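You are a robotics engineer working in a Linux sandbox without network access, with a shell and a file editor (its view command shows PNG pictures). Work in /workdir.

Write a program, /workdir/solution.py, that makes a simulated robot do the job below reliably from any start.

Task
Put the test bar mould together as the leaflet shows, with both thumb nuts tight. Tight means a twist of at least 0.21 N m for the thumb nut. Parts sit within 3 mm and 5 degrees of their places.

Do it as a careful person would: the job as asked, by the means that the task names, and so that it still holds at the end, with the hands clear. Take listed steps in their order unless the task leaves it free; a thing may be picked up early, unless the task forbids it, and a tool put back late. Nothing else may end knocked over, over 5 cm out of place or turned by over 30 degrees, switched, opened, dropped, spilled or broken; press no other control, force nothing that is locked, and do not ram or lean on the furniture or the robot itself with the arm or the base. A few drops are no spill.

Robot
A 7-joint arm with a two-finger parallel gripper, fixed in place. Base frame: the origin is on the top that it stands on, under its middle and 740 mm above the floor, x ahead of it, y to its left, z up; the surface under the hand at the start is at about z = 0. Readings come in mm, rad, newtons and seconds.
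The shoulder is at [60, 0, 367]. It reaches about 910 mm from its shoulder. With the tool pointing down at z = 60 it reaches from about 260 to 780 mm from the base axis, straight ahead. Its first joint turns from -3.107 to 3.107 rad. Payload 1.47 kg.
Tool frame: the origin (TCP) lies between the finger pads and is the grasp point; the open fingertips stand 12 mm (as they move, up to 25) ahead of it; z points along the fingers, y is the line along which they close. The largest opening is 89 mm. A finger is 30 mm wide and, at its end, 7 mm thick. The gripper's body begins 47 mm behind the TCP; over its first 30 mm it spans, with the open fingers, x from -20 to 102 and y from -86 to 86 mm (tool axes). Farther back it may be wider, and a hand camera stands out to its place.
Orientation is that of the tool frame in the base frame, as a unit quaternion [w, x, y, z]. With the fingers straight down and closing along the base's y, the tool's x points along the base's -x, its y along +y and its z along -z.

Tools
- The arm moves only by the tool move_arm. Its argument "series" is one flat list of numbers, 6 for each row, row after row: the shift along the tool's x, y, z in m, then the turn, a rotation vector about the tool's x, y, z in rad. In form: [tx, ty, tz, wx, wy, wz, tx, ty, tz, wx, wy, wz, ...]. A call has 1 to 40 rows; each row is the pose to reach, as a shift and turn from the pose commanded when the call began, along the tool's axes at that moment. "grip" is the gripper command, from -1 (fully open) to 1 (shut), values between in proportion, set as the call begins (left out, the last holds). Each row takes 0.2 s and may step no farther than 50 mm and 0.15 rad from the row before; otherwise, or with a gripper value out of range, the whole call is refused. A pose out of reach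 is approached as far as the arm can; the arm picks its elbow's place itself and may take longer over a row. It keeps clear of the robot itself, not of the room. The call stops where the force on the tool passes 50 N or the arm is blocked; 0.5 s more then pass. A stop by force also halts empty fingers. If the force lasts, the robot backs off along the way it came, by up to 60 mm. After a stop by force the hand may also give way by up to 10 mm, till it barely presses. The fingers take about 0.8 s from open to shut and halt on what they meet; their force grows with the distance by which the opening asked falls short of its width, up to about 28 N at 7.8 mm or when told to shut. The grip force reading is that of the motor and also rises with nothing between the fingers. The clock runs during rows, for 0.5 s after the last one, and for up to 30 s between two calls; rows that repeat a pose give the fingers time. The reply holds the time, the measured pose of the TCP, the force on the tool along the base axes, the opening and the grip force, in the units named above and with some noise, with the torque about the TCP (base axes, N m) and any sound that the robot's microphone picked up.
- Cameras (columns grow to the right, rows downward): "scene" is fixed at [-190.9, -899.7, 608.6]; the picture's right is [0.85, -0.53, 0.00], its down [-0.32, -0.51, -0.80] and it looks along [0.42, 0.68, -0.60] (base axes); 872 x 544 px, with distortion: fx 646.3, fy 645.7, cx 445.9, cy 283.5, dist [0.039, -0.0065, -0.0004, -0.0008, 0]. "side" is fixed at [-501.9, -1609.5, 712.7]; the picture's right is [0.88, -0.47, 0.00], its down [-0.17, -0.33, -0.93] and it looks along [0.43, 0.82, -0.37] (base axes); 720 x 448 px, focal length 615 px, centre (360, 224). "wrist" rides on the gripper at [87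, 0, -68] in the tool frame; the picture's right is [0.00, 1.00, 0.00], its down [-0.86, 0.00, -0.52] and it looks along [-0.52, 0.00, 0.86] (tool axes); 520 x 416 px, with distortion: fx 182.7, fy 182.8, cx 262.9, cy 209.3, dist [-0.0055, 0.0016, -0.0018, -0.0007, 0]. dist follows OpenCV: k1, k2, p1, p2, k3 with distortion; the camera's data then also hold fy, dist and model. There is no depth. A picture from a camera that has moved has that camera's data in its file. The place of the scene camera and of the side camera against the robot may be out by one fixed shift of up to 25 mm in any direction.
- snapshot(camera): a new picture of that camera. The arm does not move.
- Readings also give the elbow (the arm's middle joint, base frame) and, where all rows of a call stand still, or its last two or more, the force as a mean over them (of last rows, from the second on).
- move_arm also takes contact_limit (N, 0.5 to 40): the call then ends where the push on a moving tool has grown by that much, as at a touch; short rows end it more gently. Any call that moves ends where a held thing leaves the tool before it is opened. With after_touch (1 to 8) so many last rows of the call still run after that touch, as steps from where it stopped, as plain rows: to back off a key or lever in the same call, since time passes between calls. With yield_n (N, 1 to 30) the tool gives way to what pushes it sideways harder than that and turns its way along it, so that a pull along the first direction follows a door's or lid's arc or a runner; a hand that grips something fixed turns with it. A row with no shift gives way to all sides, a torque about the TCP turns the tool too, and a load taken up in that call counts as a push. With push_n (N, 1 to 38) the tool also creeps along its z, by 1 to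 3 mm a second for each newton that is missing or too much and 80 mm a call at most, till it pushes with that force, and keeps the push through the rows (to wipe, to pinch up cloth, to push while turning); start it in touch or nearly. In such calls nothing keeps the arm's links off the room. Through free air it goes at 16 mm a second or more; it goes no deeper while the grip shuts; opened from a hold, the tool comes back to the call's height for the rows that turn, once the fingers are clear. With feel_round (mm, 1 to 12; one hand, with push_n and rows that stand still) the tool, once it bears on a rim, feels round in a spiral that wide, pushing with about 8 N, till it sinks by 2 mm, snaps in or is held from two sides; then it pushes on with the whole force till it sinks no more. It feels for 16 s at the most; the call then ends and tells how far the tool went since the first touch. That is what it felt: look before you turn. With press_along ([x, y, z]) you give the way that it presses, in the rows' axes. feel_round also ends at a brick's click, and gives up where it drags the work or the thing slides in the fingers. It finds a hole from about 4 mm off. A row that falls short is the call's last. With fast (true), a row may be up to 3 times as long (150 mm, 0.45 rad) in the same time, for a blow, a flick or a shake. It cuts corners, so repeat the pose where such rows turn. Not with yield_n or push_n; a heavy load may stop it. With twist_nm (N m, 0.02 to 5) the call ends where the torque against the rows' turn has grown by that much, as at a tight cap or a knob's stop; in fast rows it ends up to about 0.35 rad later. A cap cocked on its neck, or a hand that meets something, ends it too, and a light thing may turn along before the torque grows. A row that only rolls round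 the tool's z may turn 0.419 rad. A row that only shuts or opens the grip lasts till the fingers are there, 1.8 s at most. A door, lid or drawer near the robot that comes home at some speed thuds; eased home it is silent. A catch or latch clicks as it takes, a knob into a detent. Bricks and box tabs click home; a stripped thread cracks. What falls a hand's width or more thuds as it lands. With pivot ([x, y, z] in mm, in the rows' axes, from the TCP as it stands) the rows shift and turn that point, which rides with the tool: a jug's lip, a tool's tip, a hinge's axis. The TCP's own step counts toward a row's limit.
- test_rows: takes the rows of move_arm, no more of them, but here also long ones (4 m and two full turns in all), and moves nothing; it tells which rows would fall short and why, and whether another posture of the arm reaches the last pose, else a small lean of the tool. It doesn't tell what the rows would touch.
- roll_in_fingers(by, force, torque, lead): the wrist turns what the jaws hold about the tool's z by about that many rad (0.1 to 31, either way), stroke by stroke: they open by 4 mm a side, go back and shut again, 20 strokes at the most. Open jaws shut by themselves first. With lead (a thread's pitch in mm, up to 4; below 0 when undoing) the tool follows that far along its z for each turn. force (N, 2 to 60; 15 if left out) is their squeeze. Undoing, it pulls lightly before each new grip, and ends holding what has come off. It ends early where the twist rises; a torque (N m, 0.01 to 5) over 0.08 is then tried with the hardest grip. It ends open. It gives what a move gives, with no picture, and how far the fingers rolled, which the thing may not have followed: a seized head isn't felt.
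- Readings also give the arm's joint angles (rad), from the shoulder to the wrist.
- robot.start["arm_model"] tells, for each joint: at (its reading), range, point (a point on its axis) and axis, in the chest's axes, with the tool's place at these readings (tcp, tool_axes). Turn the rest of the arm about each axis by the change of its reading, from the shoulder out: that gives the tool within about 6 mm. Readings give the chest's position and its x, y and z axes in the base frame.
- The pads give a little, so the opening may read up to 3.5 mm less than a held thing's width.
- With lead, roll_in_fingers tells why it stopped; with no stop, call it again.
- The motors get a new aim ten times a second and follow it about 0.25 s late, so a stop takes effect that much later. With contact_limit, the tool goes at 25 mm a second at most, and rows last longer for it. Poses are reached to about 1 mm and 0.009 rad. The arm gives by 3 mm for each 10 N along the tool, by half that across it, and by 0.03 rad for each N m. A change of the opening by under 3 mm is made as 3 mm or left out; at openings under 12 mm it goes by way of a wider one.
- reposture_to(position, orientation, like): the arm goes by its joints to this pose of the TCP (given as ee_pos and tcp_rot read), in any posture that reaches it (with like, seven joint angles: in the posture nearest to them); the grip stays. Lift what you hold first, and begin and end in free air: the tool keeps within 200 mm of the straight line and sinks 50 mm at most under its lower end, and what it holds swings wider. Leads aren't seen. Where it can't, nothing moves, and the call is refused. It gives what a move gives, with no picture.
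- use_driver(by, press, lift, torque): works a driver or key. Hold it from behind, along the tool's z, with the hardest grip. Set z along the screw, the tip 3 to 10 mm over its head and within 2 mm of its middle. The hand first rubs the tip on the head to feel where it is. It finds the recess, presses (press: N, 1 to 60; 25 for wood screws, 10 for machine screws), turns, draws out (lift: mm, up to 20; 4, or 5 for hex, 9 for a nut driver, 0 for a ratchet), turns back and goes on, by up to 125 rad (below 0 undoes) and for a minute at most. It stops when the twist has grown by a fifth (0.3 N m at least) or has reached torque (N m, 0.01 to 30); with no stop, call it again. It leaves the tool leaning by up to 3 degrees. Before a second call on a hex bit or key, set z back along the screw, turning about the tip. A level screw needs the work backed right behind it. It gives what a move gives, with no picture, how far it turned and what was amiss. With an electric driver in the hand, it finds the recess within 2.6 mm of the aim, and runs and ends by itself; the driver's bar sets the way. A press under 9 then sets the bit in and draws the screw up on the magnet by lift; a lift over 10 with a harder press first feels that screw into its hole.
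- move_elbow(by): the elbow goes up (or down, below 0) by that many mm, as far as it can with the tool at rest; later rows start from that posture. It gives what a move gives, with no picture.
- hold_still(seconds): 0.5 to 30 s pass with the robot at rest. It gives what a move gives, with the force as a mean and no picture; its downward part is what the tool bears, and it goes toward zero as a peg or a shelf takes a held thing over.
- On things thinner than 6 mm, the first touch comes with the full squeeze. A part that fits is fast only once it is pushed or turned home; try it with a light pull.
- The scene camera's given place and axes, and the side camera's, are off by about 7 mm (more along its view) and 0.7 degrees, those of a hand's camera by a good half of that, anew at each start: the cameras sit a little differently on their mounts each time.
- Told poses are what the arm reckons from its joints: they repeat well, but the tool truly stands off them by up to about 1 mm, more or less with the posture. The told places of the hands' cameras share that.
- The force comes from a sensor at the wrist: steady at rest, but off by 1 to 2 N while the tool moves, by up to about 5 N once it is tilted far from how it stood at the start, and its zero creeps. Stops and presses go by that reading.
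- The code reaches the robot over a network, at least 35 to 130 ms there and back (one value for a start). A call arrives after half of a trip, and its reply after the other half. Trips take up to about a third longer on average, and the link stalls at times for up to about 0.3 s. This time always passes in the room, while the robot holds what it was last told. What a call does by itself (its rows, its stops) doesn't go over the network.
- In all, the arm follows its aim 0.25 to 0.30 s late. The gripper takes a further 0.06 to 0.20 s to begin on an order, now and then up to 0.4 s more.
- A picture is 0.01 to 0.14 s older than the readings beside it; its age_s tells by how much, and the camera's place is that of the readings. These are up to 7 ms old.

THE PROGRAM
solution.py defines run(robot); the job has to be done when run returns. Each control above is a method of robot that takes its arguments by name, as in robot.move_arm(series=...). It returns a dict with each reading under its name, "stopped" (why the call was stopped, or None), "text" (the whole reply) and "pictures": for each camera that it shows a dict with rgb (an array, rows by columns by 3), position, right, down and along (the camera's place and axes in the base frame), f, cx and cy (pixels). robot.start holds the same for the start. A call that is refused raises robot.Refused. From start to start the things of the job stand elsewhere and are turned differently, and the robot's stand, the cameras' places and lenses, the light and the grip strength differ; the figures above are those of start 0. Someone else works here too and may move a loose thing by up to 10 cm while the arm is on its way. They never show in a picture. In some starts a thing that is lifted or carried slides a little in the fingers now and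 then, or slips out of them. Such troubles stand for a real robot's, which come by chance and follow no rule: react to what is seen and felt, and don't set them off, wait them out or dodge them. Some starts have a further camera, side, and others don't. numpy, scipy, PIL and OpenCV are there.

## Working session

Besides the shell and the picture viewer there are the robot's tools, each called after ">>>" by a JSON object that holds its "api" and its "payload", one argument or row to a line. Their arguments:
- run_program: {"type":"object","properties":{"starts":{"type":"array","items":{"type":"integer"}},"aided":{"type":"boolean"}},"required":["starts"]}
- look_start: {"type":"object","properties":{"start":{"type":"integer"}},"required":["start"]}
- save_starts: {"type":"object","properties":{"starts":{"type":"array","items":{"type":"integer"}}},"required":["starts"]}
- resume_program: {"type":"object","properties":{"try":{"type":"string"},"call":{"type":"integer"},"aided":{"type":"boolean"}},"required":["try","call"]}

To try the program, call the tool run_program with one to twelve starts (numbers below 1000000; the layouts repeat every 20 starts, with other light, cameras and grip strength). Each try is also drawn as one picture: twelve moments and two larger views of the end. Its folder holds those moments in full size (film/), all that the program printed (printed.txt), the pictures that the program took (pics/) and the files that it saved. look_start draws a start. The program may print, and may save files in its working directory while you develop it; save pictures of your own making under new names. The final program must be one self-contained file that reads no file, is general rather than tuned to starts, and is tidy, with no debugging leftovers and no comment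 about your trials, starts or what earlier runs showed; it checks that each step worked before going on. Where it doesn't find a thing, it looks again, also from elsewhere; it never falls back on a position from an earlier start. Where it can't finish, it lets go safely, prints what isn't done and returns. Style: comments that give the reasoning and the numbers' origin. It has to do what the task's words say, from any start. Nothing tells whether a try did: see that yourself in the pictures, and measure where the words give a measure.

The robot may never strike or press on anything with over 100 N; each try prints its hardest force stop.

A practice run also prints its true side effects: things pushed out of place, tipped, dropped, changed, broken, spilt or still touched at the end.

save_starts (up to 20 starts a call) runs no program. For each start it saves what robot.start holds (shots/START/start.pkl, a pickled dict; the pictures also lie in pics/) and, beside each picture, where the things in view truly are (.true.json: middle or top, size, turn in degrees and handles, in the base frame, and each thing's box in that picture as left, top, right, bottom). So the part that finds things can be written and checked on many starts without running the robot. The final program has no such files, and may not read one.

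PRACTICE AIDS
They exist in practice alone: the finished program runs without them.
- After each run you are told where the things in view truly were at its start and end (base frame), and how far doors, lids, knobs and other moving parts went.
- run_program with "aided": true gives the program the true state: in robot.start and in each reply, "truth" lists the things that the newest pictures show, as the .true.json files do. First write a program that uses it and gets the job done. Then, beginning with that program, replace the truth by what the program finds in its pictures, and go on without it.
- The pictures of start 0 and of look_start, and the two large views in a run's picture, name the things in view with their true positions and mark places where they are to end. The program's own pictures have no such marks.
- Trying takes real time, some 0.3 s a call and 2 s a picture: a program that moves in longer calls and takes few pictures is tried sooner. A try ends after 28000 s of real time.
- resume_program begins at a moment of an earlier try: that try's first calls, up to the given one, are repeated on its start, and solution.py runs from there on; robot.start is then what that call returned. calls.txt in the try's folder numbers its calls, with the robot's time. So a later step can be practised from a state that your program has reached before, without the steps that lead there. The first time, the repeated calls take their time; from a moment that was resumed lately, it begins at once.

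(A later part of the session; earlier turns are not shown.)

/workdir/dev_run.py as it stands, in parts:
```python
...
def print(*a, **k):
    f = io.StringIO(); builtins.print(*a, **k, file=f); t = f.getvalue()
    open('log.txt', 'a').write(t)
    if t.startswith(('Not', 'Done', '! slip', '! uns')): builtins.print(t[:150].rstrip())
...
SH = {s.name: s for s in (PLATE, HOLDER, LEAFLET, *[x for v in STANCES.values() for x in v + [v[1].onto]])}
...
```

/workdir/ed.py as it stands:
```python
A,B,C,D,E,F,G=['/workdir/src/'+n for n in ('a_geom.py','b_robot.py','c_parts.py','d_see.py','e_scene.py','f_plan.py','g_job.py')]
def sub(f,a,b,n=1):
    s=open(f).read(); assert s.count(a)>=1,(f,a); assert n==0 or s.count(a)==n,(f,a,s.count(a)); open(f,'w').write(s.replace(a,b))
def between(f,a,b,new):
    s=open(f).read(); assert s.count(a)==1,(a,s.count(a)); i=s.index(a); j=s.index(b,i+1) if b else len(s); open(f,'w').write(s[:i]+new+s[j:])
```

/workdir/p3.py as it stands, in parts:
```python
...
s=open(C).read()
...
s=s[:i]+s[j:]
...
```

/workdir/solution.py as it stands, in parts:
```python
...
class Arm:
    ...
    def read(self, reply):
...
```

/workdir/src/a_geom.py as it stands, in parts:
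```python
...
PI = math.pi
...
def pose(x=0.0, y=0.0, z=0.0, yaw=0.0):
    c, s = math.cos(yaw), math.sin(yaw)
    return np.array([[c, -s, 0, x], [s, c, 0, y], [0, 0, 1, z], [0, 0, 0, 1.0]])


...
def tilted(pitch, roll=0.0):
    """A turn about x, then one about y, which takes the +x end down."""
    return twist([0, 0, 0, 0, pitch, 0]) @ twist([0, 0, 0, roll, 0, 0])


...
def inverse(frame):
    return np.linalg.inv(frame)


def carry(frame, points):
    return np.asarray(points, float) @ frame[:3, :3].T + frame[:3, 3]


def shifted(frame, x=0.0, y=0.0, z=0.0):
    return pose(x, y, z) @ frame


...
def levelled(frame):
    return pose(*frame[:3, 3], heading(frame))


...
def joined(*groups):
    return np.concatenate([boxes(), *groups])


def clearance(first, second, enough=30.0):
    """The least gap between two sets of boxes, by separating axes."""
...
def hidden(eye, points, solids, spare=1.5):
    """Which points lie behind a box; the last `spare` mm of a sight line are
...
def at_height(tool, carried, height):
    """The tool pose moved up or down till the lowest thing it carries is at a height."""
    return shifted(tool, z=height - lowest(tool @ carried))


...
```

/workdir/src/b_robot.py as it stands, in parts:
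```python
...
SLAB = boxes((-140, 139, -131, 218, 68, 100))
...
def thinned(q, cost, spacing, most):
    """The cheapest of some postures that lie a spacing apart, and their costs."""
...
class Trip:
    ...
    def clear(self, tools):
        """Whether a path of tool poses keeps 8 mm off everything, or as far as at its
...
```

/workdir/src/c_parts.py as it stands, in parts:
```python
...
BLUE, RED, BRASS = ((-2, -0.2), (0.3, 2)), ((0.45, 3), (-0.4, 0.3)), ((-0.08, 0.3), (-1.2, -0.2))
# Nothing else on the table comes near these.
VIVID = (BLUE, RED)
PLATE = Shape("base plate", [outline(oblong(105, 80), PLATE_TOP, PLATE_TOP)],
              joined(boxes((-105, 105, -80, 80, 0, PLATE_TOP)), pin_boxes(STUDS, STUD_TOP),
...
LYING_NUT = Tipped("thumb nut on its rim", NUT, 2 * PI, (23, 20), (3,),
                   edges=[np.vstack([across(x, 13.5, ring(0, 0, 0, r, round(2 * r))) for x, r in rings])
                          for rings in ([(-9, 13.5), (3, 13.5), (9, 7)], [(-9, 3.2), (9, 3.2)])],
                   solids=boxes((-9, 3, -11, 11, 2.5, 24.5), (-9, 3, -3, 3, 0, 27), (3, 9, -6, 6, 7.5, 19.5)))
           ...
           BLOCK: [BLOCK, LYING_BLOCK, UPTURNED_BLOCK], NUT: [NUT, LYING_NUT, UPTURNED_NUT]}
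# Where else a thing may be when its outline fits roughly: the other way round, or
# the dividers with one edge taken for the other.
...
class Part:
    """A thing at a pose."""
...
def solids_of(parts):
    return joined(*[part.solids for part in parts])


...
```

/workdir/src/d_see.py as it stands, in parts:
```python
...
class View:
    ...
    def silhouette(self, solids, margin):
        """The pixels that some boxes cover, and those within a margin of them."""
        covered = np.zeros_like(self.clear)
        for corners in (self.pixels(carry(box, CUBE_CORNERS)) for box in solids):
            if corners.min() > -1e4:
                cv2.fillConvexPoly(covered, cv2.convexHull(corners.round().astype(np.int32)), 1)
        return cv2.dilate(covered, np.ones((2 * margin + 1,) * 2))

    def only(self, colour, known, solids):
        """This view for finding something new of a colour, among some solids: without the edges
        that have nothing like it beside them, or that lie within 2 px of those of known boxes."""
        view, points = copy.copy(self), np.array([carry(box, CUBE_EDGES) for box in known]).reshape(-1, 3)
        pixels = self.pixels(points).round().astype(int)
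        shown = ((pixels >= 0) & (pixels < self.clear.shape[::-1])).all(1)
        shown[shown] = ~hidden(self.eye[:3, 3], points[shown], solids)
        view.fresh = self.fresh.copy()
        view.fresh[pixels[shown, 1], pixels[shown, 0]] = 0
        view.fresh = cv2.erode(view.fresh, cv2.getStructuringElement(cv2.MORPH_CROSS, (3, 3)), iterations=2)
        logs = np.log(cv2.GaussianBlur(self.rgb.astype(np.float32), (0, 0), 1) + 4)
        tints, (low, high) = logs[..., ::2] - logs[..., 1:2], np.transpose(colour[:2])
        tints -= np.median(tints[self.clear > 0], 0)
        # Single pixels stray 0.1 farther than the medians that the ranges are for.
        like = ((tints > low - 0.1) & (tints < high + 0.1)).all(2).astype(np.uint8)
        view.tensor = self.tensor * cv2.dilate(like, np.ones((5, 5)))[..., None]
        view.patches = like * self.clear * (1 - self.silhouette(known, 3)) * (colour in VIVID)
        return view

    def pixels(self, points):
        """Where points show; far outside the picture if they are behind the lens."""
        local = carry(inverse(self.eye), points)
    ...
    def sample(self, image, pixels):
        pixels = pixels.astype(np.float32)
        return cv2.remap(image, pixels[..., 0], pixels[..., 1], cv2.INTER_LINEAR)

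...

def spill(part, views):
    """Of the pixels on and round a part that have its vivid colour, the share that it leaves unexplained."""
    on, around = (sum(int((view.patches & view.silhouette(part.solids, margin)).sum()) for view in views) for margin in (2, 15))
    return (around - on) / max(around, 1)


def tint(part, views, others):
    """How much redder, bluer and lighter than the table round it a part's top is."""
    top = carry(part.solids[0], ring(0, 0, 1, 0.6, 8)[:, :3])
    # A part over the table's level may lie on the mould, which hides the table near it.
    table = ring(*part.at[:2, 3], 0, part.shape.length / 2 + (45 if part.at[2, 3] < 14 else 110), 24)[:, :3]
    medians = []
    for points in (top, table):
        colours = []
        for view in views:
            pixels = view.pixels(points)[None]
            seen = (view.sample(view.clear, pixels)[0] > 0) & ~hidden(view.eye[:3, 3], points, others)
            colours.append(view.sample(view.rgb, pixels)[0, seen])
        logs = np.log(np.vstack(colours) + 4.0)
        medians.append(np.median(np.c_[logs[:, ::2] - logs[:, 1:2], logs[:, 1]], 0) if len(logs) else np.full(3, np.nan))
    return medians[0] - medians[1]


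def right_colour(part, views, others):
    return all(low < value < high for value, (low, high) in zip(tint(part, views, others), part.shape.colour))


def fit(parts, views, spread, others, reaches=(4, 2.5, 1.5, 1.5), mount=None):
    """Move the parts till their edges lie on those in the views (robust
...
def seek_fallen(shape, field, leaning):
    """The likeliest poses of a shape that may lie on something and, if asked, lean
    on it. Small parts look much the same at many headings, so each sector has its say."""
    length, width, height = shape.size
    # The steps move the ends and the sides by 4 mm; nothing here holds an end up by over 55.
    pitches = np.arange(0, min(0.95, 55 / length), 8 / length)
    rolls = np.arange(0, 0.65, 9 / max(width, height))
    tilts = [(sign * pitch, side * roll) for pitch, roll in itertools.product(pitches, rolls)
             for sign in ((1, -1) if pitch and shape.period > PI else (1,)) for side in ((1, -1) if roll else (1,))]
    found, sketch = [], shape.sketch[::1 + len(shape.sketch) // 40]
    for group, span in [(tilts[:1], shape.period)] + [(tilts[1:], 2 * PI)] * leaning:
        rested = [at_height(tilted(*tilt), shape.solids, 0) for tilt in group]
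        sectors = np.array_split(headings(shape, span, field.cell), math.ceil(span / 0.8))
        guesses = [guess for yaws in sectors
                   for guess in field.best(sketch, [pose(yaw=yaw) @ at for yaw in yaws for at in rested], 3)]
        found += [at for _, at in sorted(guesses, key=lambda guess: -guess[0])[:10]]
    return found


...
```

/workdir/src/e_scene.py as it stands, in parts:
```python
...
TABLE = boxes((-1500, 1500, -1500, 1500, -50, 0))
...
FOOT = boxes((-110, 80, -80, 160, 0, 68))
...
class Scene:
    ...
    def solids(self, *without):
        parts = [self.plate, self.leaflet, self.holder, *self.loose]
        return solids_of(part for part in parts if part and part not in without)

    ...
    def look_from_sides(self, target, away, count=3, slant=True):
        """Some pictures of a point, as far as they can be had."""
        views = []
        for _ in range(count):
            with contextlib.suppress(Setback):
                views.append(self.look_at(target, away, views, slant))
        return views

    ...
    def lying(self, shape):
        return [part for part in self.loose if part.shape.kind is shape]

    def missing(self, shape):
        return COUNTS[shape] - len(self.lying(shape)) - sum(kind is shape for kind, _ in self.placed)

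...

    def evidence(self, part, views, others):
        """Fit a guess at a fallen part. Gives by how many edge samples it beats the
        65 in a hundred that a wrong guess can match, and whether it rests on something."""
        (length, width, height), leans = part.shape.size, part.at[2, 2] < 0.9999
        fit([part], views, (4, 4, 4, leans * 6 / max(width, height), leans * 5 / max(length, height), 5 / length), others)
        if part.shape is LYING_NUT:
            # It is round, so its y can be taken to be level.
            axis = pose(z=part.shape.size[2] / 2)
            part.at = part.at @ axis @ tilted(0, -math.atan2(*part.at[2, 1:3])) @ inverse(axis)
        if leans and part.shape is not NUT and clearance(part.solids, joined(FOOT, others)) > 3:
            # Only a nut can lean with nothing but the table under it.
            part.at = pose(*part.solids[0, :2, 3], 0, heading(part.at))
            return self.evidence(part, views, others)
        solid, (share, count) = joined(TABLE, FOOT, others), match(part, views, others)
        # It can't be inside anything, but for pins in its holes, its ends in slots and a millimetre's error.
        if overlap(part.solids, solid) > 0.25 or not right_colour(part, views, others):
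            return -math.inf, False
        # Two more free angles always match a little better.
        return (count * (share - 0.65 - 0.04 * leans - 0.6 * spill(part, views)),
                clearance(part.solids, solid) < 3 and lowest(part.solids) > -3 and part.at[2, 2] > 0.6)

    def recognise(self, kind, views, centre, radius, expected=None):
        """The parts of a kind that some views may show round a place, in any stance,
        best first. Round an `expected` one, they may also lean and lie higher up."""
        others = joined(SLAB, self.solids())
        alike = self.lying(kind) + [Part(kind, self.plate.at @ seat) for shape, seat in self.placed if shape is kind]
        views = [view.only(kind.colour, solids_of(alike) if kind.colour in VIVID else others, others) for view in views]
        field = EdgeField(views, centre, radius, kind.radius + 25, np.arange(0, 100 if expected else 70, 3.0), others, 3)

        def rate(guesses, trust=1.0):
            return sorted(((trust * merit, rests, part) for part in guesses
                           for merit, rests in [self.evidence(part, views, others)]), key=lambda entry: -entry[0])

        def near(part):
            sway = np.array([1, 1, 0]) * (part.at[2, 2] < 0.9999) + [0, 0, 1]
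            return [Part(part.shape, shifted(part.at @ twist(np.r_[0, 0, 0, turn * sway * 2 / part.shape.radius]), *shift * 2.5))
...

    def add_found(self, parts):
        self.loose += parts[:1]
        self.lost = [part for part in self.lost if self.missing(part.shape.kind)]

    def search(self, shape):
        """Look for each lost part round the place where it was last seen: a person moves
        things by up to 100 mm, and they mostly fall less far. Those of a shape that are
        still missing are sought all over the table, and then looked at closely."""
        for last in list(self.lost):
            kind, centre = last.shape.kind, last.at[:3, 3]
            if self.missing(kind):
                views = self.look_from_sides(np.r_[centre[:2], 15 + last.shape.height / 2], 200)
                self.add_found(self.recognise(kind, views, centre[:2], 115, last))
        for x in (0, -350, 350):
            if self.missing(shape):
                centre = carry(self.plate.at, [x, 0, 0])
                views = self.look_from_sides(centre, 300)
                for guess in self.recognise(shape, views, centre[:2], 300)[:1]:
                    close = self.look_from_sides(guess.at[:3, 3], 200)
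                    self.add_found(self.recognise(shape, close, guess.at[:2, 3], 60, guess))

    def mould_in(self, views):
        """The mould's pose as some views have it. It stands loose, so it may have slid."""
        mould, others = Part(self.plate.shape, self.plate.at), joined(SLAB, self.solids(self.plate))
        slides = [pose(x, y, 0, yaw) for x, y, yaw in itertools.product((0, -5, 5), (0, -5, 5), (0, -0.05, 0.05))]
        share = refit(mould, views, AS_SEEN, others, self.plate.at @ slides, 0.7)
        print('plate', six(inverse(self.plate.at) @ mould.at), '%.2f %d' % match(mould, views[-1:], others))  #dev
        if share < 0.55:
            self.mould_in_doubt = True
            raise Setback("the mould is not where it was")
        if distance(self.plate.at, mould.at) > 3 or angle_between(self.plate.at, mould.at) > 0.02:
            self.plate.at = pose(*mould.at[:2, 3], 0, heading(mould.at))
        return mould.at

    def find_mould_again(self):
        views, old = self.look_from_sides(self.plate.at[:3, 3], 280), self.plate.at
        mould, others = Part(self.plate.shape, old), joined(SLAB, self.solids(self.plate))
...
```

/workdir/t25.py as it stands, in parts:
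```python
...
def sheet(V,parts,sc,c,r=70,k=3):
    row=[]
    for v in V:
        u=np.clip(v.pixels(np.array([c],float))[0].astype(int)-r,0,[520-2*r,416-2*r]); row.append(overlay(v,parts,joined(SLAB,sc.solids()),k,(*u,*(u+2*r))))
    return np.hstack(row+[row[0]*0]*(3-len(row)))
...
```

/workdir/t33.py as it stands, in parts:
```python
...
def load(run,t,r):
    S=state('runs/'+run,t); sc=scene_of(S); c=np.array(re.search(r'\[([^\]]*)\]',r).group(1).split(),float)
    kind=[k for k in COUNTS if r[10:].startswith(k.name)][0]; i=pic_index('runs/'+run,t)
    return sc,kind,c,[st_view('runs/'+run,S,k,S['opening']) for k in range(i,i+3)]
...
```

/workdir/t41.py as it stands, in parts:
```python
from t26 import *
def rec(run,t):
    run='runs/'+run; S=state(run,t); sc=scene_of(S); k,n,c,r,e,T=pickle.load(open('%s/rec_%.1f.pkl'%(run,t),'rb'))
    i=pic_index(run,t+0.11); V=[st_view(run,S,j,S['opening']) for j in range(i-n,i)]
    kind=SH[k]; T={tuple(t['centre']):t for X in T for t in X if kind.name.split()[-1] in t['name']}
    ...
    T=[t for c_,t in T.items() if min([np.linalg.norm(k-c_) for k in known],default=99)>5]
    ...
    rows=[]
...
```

```bash
cd /workdir && ls runs/038_start39/rec_* runs/038_start25/rec_* | sed 's/.*start//; s/.rec_/@/; s/.pkl//' | sort -t@ -k1,1 -k2,2n | tr '\n' ' ' | cut -c1-900; cat > t45.py <<'E'
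from t41 import *
rows=[]
for a in sys.argv[1:]:
    run,t=a.split('@'); sc,kind,V,c,r,e,T=rec(run,float(t)); print(a,[(t['centre'],t['yaw'],t.get('tilt')) for t in T],[int(np.linalg.norm(v.eye[:3,3]-T[0]['centre'])) for v in V])
    rows.append(sheet(V,[],sc,T[0]['centre'],30,5))
if len(rows)%2: rows.append(rows[0]*0)
cv2.imwrite('v/a.png',np.vstack([np.hstack(rows[k:k+2]) for k in range(0,len(rows),2)]))
E
```

```text
25@123.7 25@353.1 25@427.6 25@512.3 25@584.1 25@650.4 25@788.7 25@867.9 25@927.6 25@1095.7 25@1114.5 25@1133.0 25@1191.2 25@1317.9 25@1427.7 25@1607.5 25@1627.2 25@1664.0 25@1682.9 25@1704.7 25@1723.2 25@1749.8 25@1799.8 25@1823.2 25@1855.6 25@1876.2 25@1896.3 25@1917.7 25@1955.1 25@1976.8 25@1997.0 25@2020.5 25@2038.7 25@2066.8 25@2088.3 25@2110.9 25@2135.4 25@2166.3 25@2184.8 25@2200.2 25@2225.0 25@2261.3 25@2277.0 25@2293.9 25@2314.1 25@2347.8 25@2368.1 25@2391.5 25@2414.1 25@2451.2 25@2472.1 25@2492.8 25@2523.5 25@2569.0 25@2585.7 25@2602.7 25@2621.1 39@192.4 39@283.9 39@352.8 39@609.9 39@679.6 39@834.1 39@918.1 39@961.1 39@1058.0 39@1075.9 39@1098.3 39@1110.4 39@1184.2 39@1199.9 39@1224.0 39@1239.5 39@1295.8 39@1313.1 39@1332.5 39@1359.2 39@1378.7 39@1401.9 39@1419.3 39@1474.5 39@1493.9 39@1517.1 39@1541.9 39@1562.1 39@1616.4 39@1634.5 39@1654.1 39@1680.1 39@1706.4 39@1724.4 39@1882
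```

```bash
cd /workdir && python3 t45.py 038_start39@1058.0 038_start39@1184.2 038_start25@1427.7 038_start25@1749.8 038_start25@1799.8 038_start25@1876.2 034_start32@1096.8 034_start32@1057.6
```

```text
038_start39@1058.0 [([403.0, 223.0, 12.0], 107.0, 47)] [186, 251, 274]
038_start39@1184.2 [([403.0, 223.0, 12.0], 107.0, 47)] [190, 246, 274]
038_start25@1427.7 [([526.0, -471.0, 9.0], 0.0, 180)] [169, 312, 305]
038_start25@1749.8 [([526.0, -471.0, 9.0], 0.0, 180)] [207, 204, 200]
038_start25@1799.8 [([77.0, -486.0, 12.0], -163.0, 47)] [301, 177, 323]
038_start25@1876.2 [([77.0, -486.0, 12.0], -163.0, 47)] [230, 547, 331]
034_start32@1096.8 [([334.0, -548.0, 13.0], 179.0, 90)] [178, 269, 301]
034_start32@1057.6 [([275.0, -750.0, 9.0], 106.0, 0)] [203, 202, 203]
```

View /workdir/v/a.png

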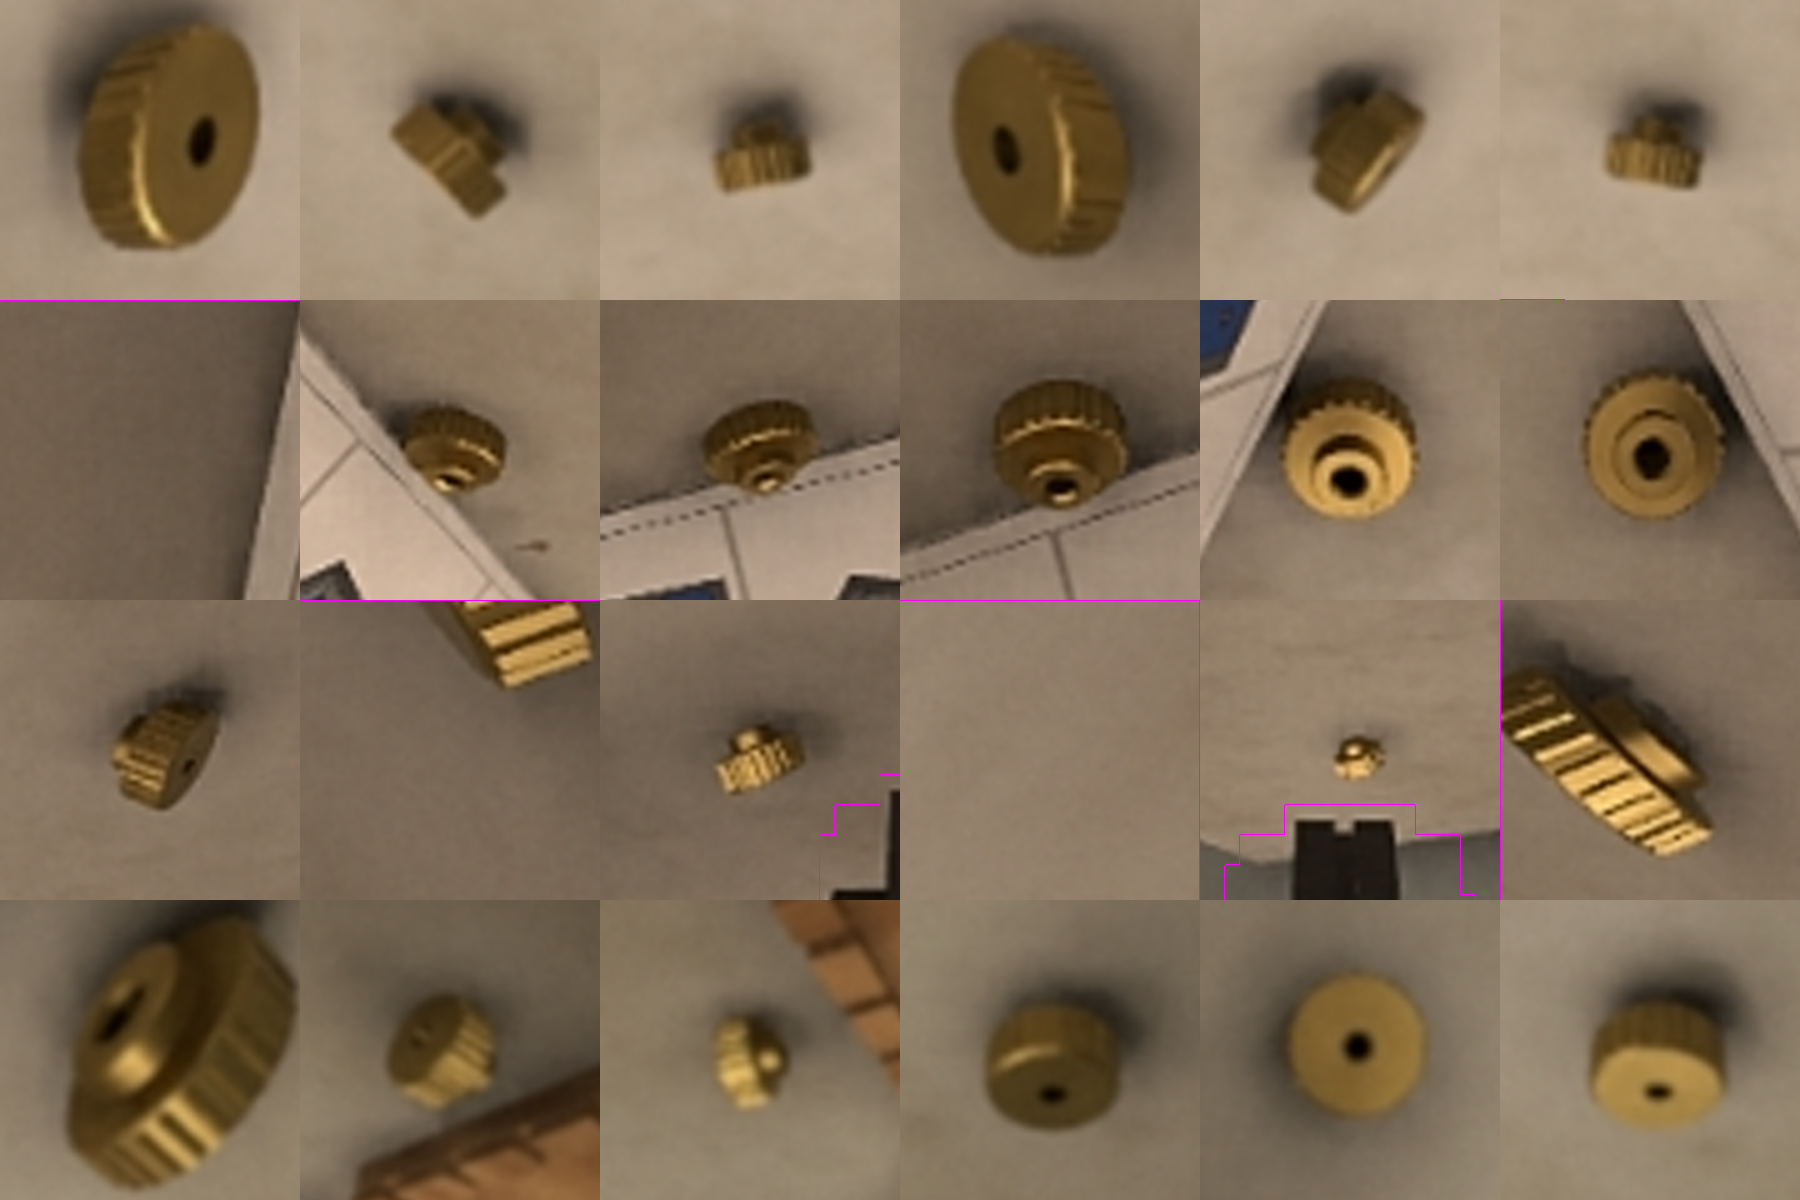

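```bash
cd /workdir && cat > t46.py <<'E'
from t41 import *
rows=[]
for a,k in [('038_start39@1075.9',0),('038_start39@1110.4',1),('038_start25@1427.7',1),('038_start25@1823.2',0),('034_start32@1096.8',2),('034_start32@992.8',1),('034_start36@1729.2',0),('034_start36@1340.1',1),('038_start39@1295.8',2)]:
    run,t=a.split('@'); sc,kind,V,c,r,e,T=rec(run,float(t)); v=V[k]
    logs=np.log(cv2.GaussianBlur(v.rgb.astype(np.float32),(0,0),1)+4); ti=logs[...,::2]-logs[...,1:2]; ti-=np.median(ti[v.clear>0],0)
    im=v.rgb[:,:,::-1].copy()
    wide=(ti[...,0]>-.18)&(ti[...,0]<.4)&(ti[...,1]<-.1); tight=(ti[...,0]>-.1)&(ti[...,0]<0.03-0.25*ti[...,1])&(ti[...,1]<-.25)
    im[wide]=(255,0,0); im[tight]=(0,255,0); rows.append(im)
    for n,pts in [('nut',[x['centre'] for x in T]),('holder',carry(sc.holder.at,[(0,0,11.5),(20,40,11.5),(45,16,19)]))]:
        for u in v.pixels(np.array(pts,float).reshape(-1,3)).round().astype(int):
            if 5<u[0]<515 and 5<u[1]<410 and v.clear[u[1],u[0]]: print(n,np.median(ti[u[1]-3:u[1]+4,u[0]-3:u[0]+4].reshape(-1,2),0).round(2),end=' ')
    print()
cv2.imwrite('v/a.png',np.vstack([np.hstack(rows[k:k+3]) for k in (0,3,6)]))
E
python3 t46.py
```

```text
holder [ 0.27 -0.34] holder [ 0.26 -0.32] holder [ 0.28 -0.35] 
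holder [ 0.28 -0.37] holder [ 0.26 -0.35] holder [ 0.27 -0.35] 
nut [ 0.21 -0.7 ] holder [ 0.23 -0.22] holder [ 0.15 -0.2 ] holder [ 0.18 -0.21] 
holder [ 0.26 -0.3 ] holder [ 0.21 -0.26] holder [ 0.23 -0.27] 
nut [ 0.13 -0.52] holder [ 0.28 -0.35] holder [ 0.24 -0.33] holder [ 0.26 -0.33] 
holder [ 0.29 -0.39] holder [ 0.24 -0.36] holder [ 0.26 -0.38] 
nut [ 0.14 -0.6 ] holder [ 0.27 -0.34] holder [ 0.25 -0.34] holder [ 0.24 -0.29] 

nut [ 0.15 -0.5 ] 
```

View /workdir/v/a.png

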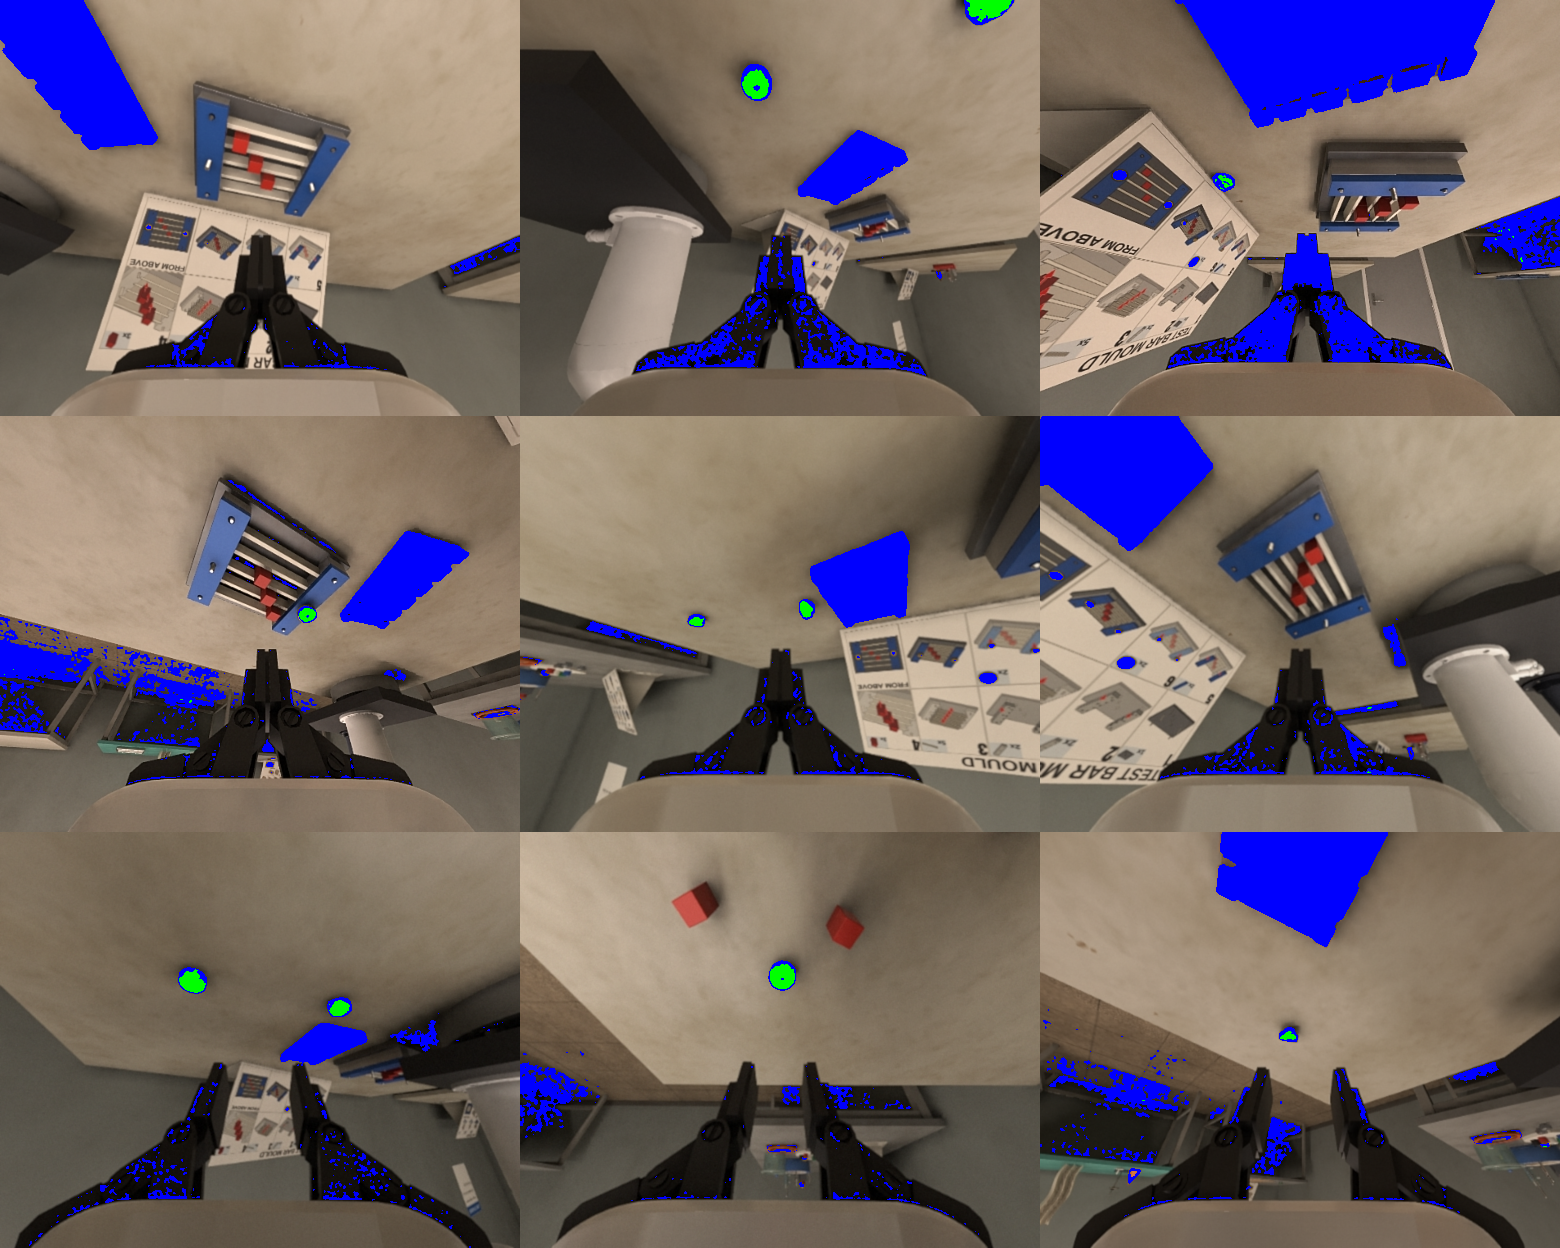

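```bash
cd /workdir && cat > p5.py <<'E'
from ed import *
sub(C,'''# Nothing else on the table comes near these.
VIVID = (BLUE, RED)
''','''# Colours that tell a part by themselves: the hue (the angle from redder towards bluer), its
# spread and the least strength. The nearest other colour, the wooden holder's, has a hue of -0.9.
VIVID = {BLUE: (2.3, 0.5, 0.4), RED: (0.0, 0.45, 0.35), BRASS: (-1.5, 0.35, 0.27)}
''')
sub(C,'''# Where else a thing may be''','''# The pitch at which a stance can also rest: a nut leaning on its rim and collar.
LEANING = {LYING_NUT: [math.atan2(6, 6.5)]}
# Where else a thing may be''')
sub(D,'''        like = ((tints > low - 0.1) & (tints < high + 0.1)).all(2).astype(np.uint8)
        view.tensor = self.tensor * cv2.dilate(like, np.ones((5, 5)))[..., None]
        view.patches = like * self.clear * (1 - self.silhouette(known, 3)) * (colour in VIVID)
''','''        like = ((tints > low - 0.1) & (tints < high + 0.1)).all(2).astype(np.uint8)
        if colour in VIVID:
            (hue, spread, least), (red, blue) = VIVID[colour], tints.transpose(2, 0, 1)
            like = ((np.abs(np.arctan2(blue, red) - hue) < spread) & (np.hypot(red, blue) > least)).astype(np.uint8)
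            view.patches = like & self.clear & ~self.silhouette(known, 3)
        view.tensor = self.tensor * cv2.dilate(like, np.ones((7, 7)))[..., None]
''')
between(D,"def spill(part, views):","def tint(part, views, others):",'''def spill(part, views):
    """Of the pixels on and round a part that have its vivid colour, the share that it
    leaves unexplained. Up to 20 of them may be grain."""
    if part.shape.colour not in VIVID:
        return 0
    on, around = (sum(int((view.patches & view.silhouette(part.solids, margin)).sum()) for view in views) for margin in (2, 15))
    return 1 - on / (around + 20)


def splashes(views, centre, radius, others):
    """The places within a square, on the table or the mould, at which some views
    agree that a small thing has their vivid colour; the two clearest."""
    ticks, found = np.arange(-radius, radius, 4.0), []
    for z in (10, 30, 55):
        grid, seen, coloured = np.stack(np.meshgrid(centre[0] + ticks, centre[1] + ticks, z), -1)[:, :, 0], 0.5, 0
        for view in views:
            pixels = view.pixels(grid)
            sees = view.sample(view.clear, pixels) > 0
            sees[sees] = ~hidden(view.eye[:3, 3], grid[sees], others)
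            seen, coloured = seen + sees, coloured + sees * view.sample(view.patches, pixels)
        score = cv2.blur(coloured / seen, (4, 4)) - cv2.blur(coloured / seen, (25, 25))
        found.append(np.c_[grid[score > 0.35], score[score > 0.35]])
    found = np.vstack(found)
    return thinned(found[:, :3], -found[:, 3], 80, 2)[0]


''')
sub(D,'''    for group, span in [(tilts[:1], shape.period)] + [(tilts[1:], 2 * PI)] * leaning:
''','''    at_rest = [([(pitch, 0)], shape.period) for pitch in (0, *LEANING.get(shape, []))]
    for group, span in at_rest + [(tilts[1:], 2 * PI)] * leaning:
''')
between(E,"    def evidence(self, part, views, others):","        solid, (share, count) = joined(TABLE, FOOT, others)",'''    def evidence(self, part, views, others):
        """Fit a guess at a fallen part. Gives by how many edge samples it beats the
        65 in a hundred that a wrong guess can match, and whether it rests on something."""
        shape, (length, width, height) = part.shape, part.shape.size
        rest = min([0, *LEANING.get(shape, [])], key=lambda pitch: abs(math.sin(pitch) + part.at[2, 0]))
        leans = np.abs(part.at[2, :3] - tilted(rest)[2, :3]).max() > 0.005
        fit([part], views, (4, 4, 4, leans * 6 / max(width, height), leans * 5 / max(length, height), 5 / length), others)
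        if shape is LYING_NUT:
            # It is round, so its y can be taken to be level.
            axis = pose(z=height / 2)
            part.at = part.at @ axis @ tilted(0, -math.atan2(*part.at[2, 1:3])) @ inverse(axis)
        if leans and clearance(part.solids, joined(FOOT, others)) > 3:
            # With nothing to lean on, it can only rest on the table.
            level = at_height(levelled(part.at) @ tilted(rest), shape.solids, 0)
            part.at = shifted(level, *(part.solids - level @ shape.solids)[0, :2, 3])
            return self.evidence(part, views, others)
''')
sub(E,'''        alike = self.lying(kind) + [Part(kind, self.plate.at @ seat) for shape, seat in self.placed if shape is kind]
        views = [view.only(kind.colour, solids_of(alike) if kind.colour in VIVID else others, others) for view in views]
''','''        views = self.sifted(kind, views)
''')
sub(E,'''    def recognise(self, kind''','''    def sifted(self, kind, views):
        """Some views with all left out that can't be a missing part of a kind."""
        others = joined(SLAB, self.solids())
        alike = self.lying(kind) + [Part(kind, self.plate.at @ seat) for shape, seat in self.placed if shape is kind]
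        return [view.only(kind.colour, solids_of(alike) if kind.colour in VIVID else others, others) for view in views]

    def recognise(self, kind''')
between(E,"    def add_found(self, parts):","    def mould_in(self, views):",'''    def add_found(self, parts):
        self.loose += parts[:1]
        self.lost = [part for part in self.lost if self.missing(part.shape.kind)]

    def glimpses(self, kind, views, centre, radius):
        """The places round a centre where some views seem to show a missing part of a kind."""
        if kind.colour in VIVID:
            return splashes(self.sifted(kind, views), centre, radius, joined(SLAB, self.solids()))
        return [part.solids[0, :3, 3] for part in self.recognise(kind, views, centre, radius)[:1]]

    def follow_up(self, kind, views, centre):
        """Look closely at each place where some views seem to show a missing part."""
        for place in self.glimpses(kind, views, centre, 330):
            print('glimpse', kind.name, place.round())  #dev
            if self.missing(kind):
                close = self.look_from_sides(place, 180)
                self.add_found(self.recognise(kind, close, place[:2], 40 + kind.radius / 2, Part(kind, pose(*place))))

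    def search(self, shape):
        """Look for each lost part round the place where it was last seen: a person moves
        things by up to 100 mm, and they mostly fall less far. Those of a shape that are
        still missing are sought all over the table."""
        for last in list(self.lost):
            kind, centre = last.shape.kind, last.at[:2, 3]
            if self.missing(kind):
                views = self.look_from_sides(np.r_[centre, 15 + last.shape.height / 2], 200)
                found = self.recognise(kind, views, centre, 115, last)
                self.add_found(found)
                if not found:
                    self.follow_up(kind, views, centre)
        for x in (0, -350, 350):
            if self.missing(shape):
                centre = carry(self.plate.at, [x, 0, 0])
                self.follow_up(shape, self.look_from_sides(centre, 300), centre[:2])

''')
E
python3 p5.py && sed -i 's/al=sc.lying(kind).*for v in V\]$/V=sc.sifted(kind,V)/' t26.py && sed -n 1,5p t26.py && cat > t47.py <<'E'
from t41 import *
import io,contextlib
for f in sorted(glob.glob('runs/03[48]*/rec_*.pkl'),key=lambda f:(f.split('/')[1],float(f.split('_')[-1][:-4]))):
    run,t=f.split('/')[1],float(f.split('_')[-1][:-4]); k=pickle.load(open(f,'rb'))
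    if SH[k[0]].colour not in VIVID or t>{'038_start29':1150,'038_start39':1420,'038_start25':1900}.get(run,9999): continue
    sc,kind,V,c,r,e,T=rec(run,t); G=sc.glimpses(kind,V,c,330)
    T=[x for x in T if np.abs(np.array(x['centre'][:2])-c).max()<330]
    d=[min([np.linalg.norm(g-x['centre']) for x in T],default=999) for g in G]
    print('%s@%d %s T%d'%(run[9:],t,kind.name[-3:],len(T)),np.round(d).astype(int).tolist(),end='; ',flush=True)
E
python3 t47.py
```

```text
from t33 import *
def debug(sc,kind,V,c,radius=115,top=6,extra=[]):
    others=joined(SLAB,sc.solids()); out=[]; V=sc.sifted(kind,V)
    field=EdgeField(V,np.array(c[:2],float),radius,kind.radius+25,np.arange(0,100,3.),others,3)
    for shape,at in [(s,at) for s in STANCES[kind] for at in seek_fallen(s,field,True)]+extra:
29@415 ock T1 [18]; 29@436 ock T1 [20]; 29@456 ock T0 []; 29@479 ock T1 [11]; 29@566 ock T1 [12]; 29@581 ock T1 [20]; 29@597 ock T0 []; 29@619 ock T1 [10]; 29@709 ock T1 [13]; 29@749 ock T1 [6]; 32@700 ock T1 [11]; 32@967 nut T1 [7]; 32@992 nut T0 []; 32@1013 nut T0 []; 32@1037 nut T1 [8]; 32@1057 nut T1 [2]; 32@1096 nut T1 [3]; 35@608 ock T1 [36]; 35@695 ock T1 [46]; 36@1340 nut T0 [999]; 36@1408 ock T1 [1]; 36@1466 ock T1 [12]; 36@1632 rap T1 [68, 65]; 36@1729 nut T1 [2, 351]; 25@1095 ock T1 [7]; 25@1114 ock T1 [27]; 25@1133 ock T1 [12]; 25@1191 ock T1 [11]; 25@1317 rap T1 [69, 63]; 25@1427 nut T1 [4]; 25@1607 nut T1 [3, 118]; 25@1627 nut T1 [9]; 25@1664 nut T0 [999]; 25@1682 nut T1 [9, 132]; 25@1704 nut T1 [34]; 25@1723 nut T1 [13]; 25@1749 nut T1 [3]; 25@1799 nut T1 [7]; 25@1823 nut T0 []; 25@1855 nut T0 []; 25@1876 nut T1 [9]; 25@1896 nut T1 [7]; 29@452 ock T1 [9]; 29@558 ock T1 [11]; 29@741 rap T1 [66, 62]; 29@817 rap T1 [67, 62]; 29@917 nut T0 []; 29@934 nut T0 []; 29@953 nut T0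 []; 29@977 nut T0 []; 29@1143 nut T0 []; 38@2480 ock T1 [11]; 38@2605 ock T0 [999]; 38@2685 rap T1 [67, 65]; 38@2763 rap T1 [96, 66]; 38@2791 rap T1 [74, 64]; 38@2810 rap T1 [62, 41]; 38@2828 rap T0 [999]; 38@2846 rap T1 [58, 58]; 38@2909 rap T1 [21, 219]; 38@2979 rap T0 [999, 999]; 38@3092 nut T1 [2]; 38@3108 nut T1 [4]; 38@3130 nut T1 [3]; 39@609 ock T1 [7]; 39@679 ock T1 [11]; 39@834 rap T1 [64, 65]; 39@918 rap T1 [65, 63]; 39@961 rap T1 [66, 60]; 39@1058 nut T1 [4]; 39@1075 nut T0 []; 39@1098 nut T0 []; 39@1110 nut T1 [3]; 39@1184 nut T1 [6]; 39@1199 nut T0 []; 39@1224 nut T0 []; 39@1239 nut T1 [3]; 39@1295 nut T2 [4, 11]; 39@1313 nut T1 [8, 290]; 39@1332 nut T1 [9, 329]; 39@1359 nut T0 [999]; 39@1378 nut T0 [999]; 39@1401 nut T0 []; 39@1419 nut T1 [3]; 
```

```bash
cd /workdir && ls src && wc -l src/*.py && cat build.sh && ./build.sh && python -c "import ast;ast.parse(open('solution.py').read())"
```

```text
a_geom.py
b_robot.py
c_parts.py
d_see.py
e_scene.py
f_plan.py
g_job.py
   175 src/a_geom.py
   403 src/b_robot.py
   217 src/c_parts.py
   364 src/d_see.py
   399 src/e_scene.py
   190 src/f_plan.py
   435 src/g_job.py
  2183 total
#!/bin/bash
# usage: build.sh [-r TRY TIME] [extra dev files]   development build
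R=""; if [ "$1" == "-r" ]; then R=$2; T=$3; shift 3; fi
cat src/[a-y]_*.py dev_run.py > solution.py
if [ -n "$R" ]; then python3 - "$R" "$T" >> solution.py <<'P'
import sys,base64,pickle,glob,numpy as np
r=glob.glob('runs/%s*'%sys.argv[1])[0]
print('STATE = %r'%base64.b64encode(open('%s/state_%s.pkl'%(r,sys.argv[2]),'rb').read()))
print('RANGE = %r'%np.array(pickle.load(open('shots/0/start.pkl','rb'))['arm_model']['range']).tolist())
print(r,[l.strip() for l in open(r+'/calls.txt') if abs(float(l.split()[1])-float(sys.argv[2]))<0.11],file=sys.stderr)
P
fi
[ $# -gt 0 ] && cat "$@" >> solution.py; python3 -m py_compile solution.py && wc -l solution.py
2235 solution.py
```

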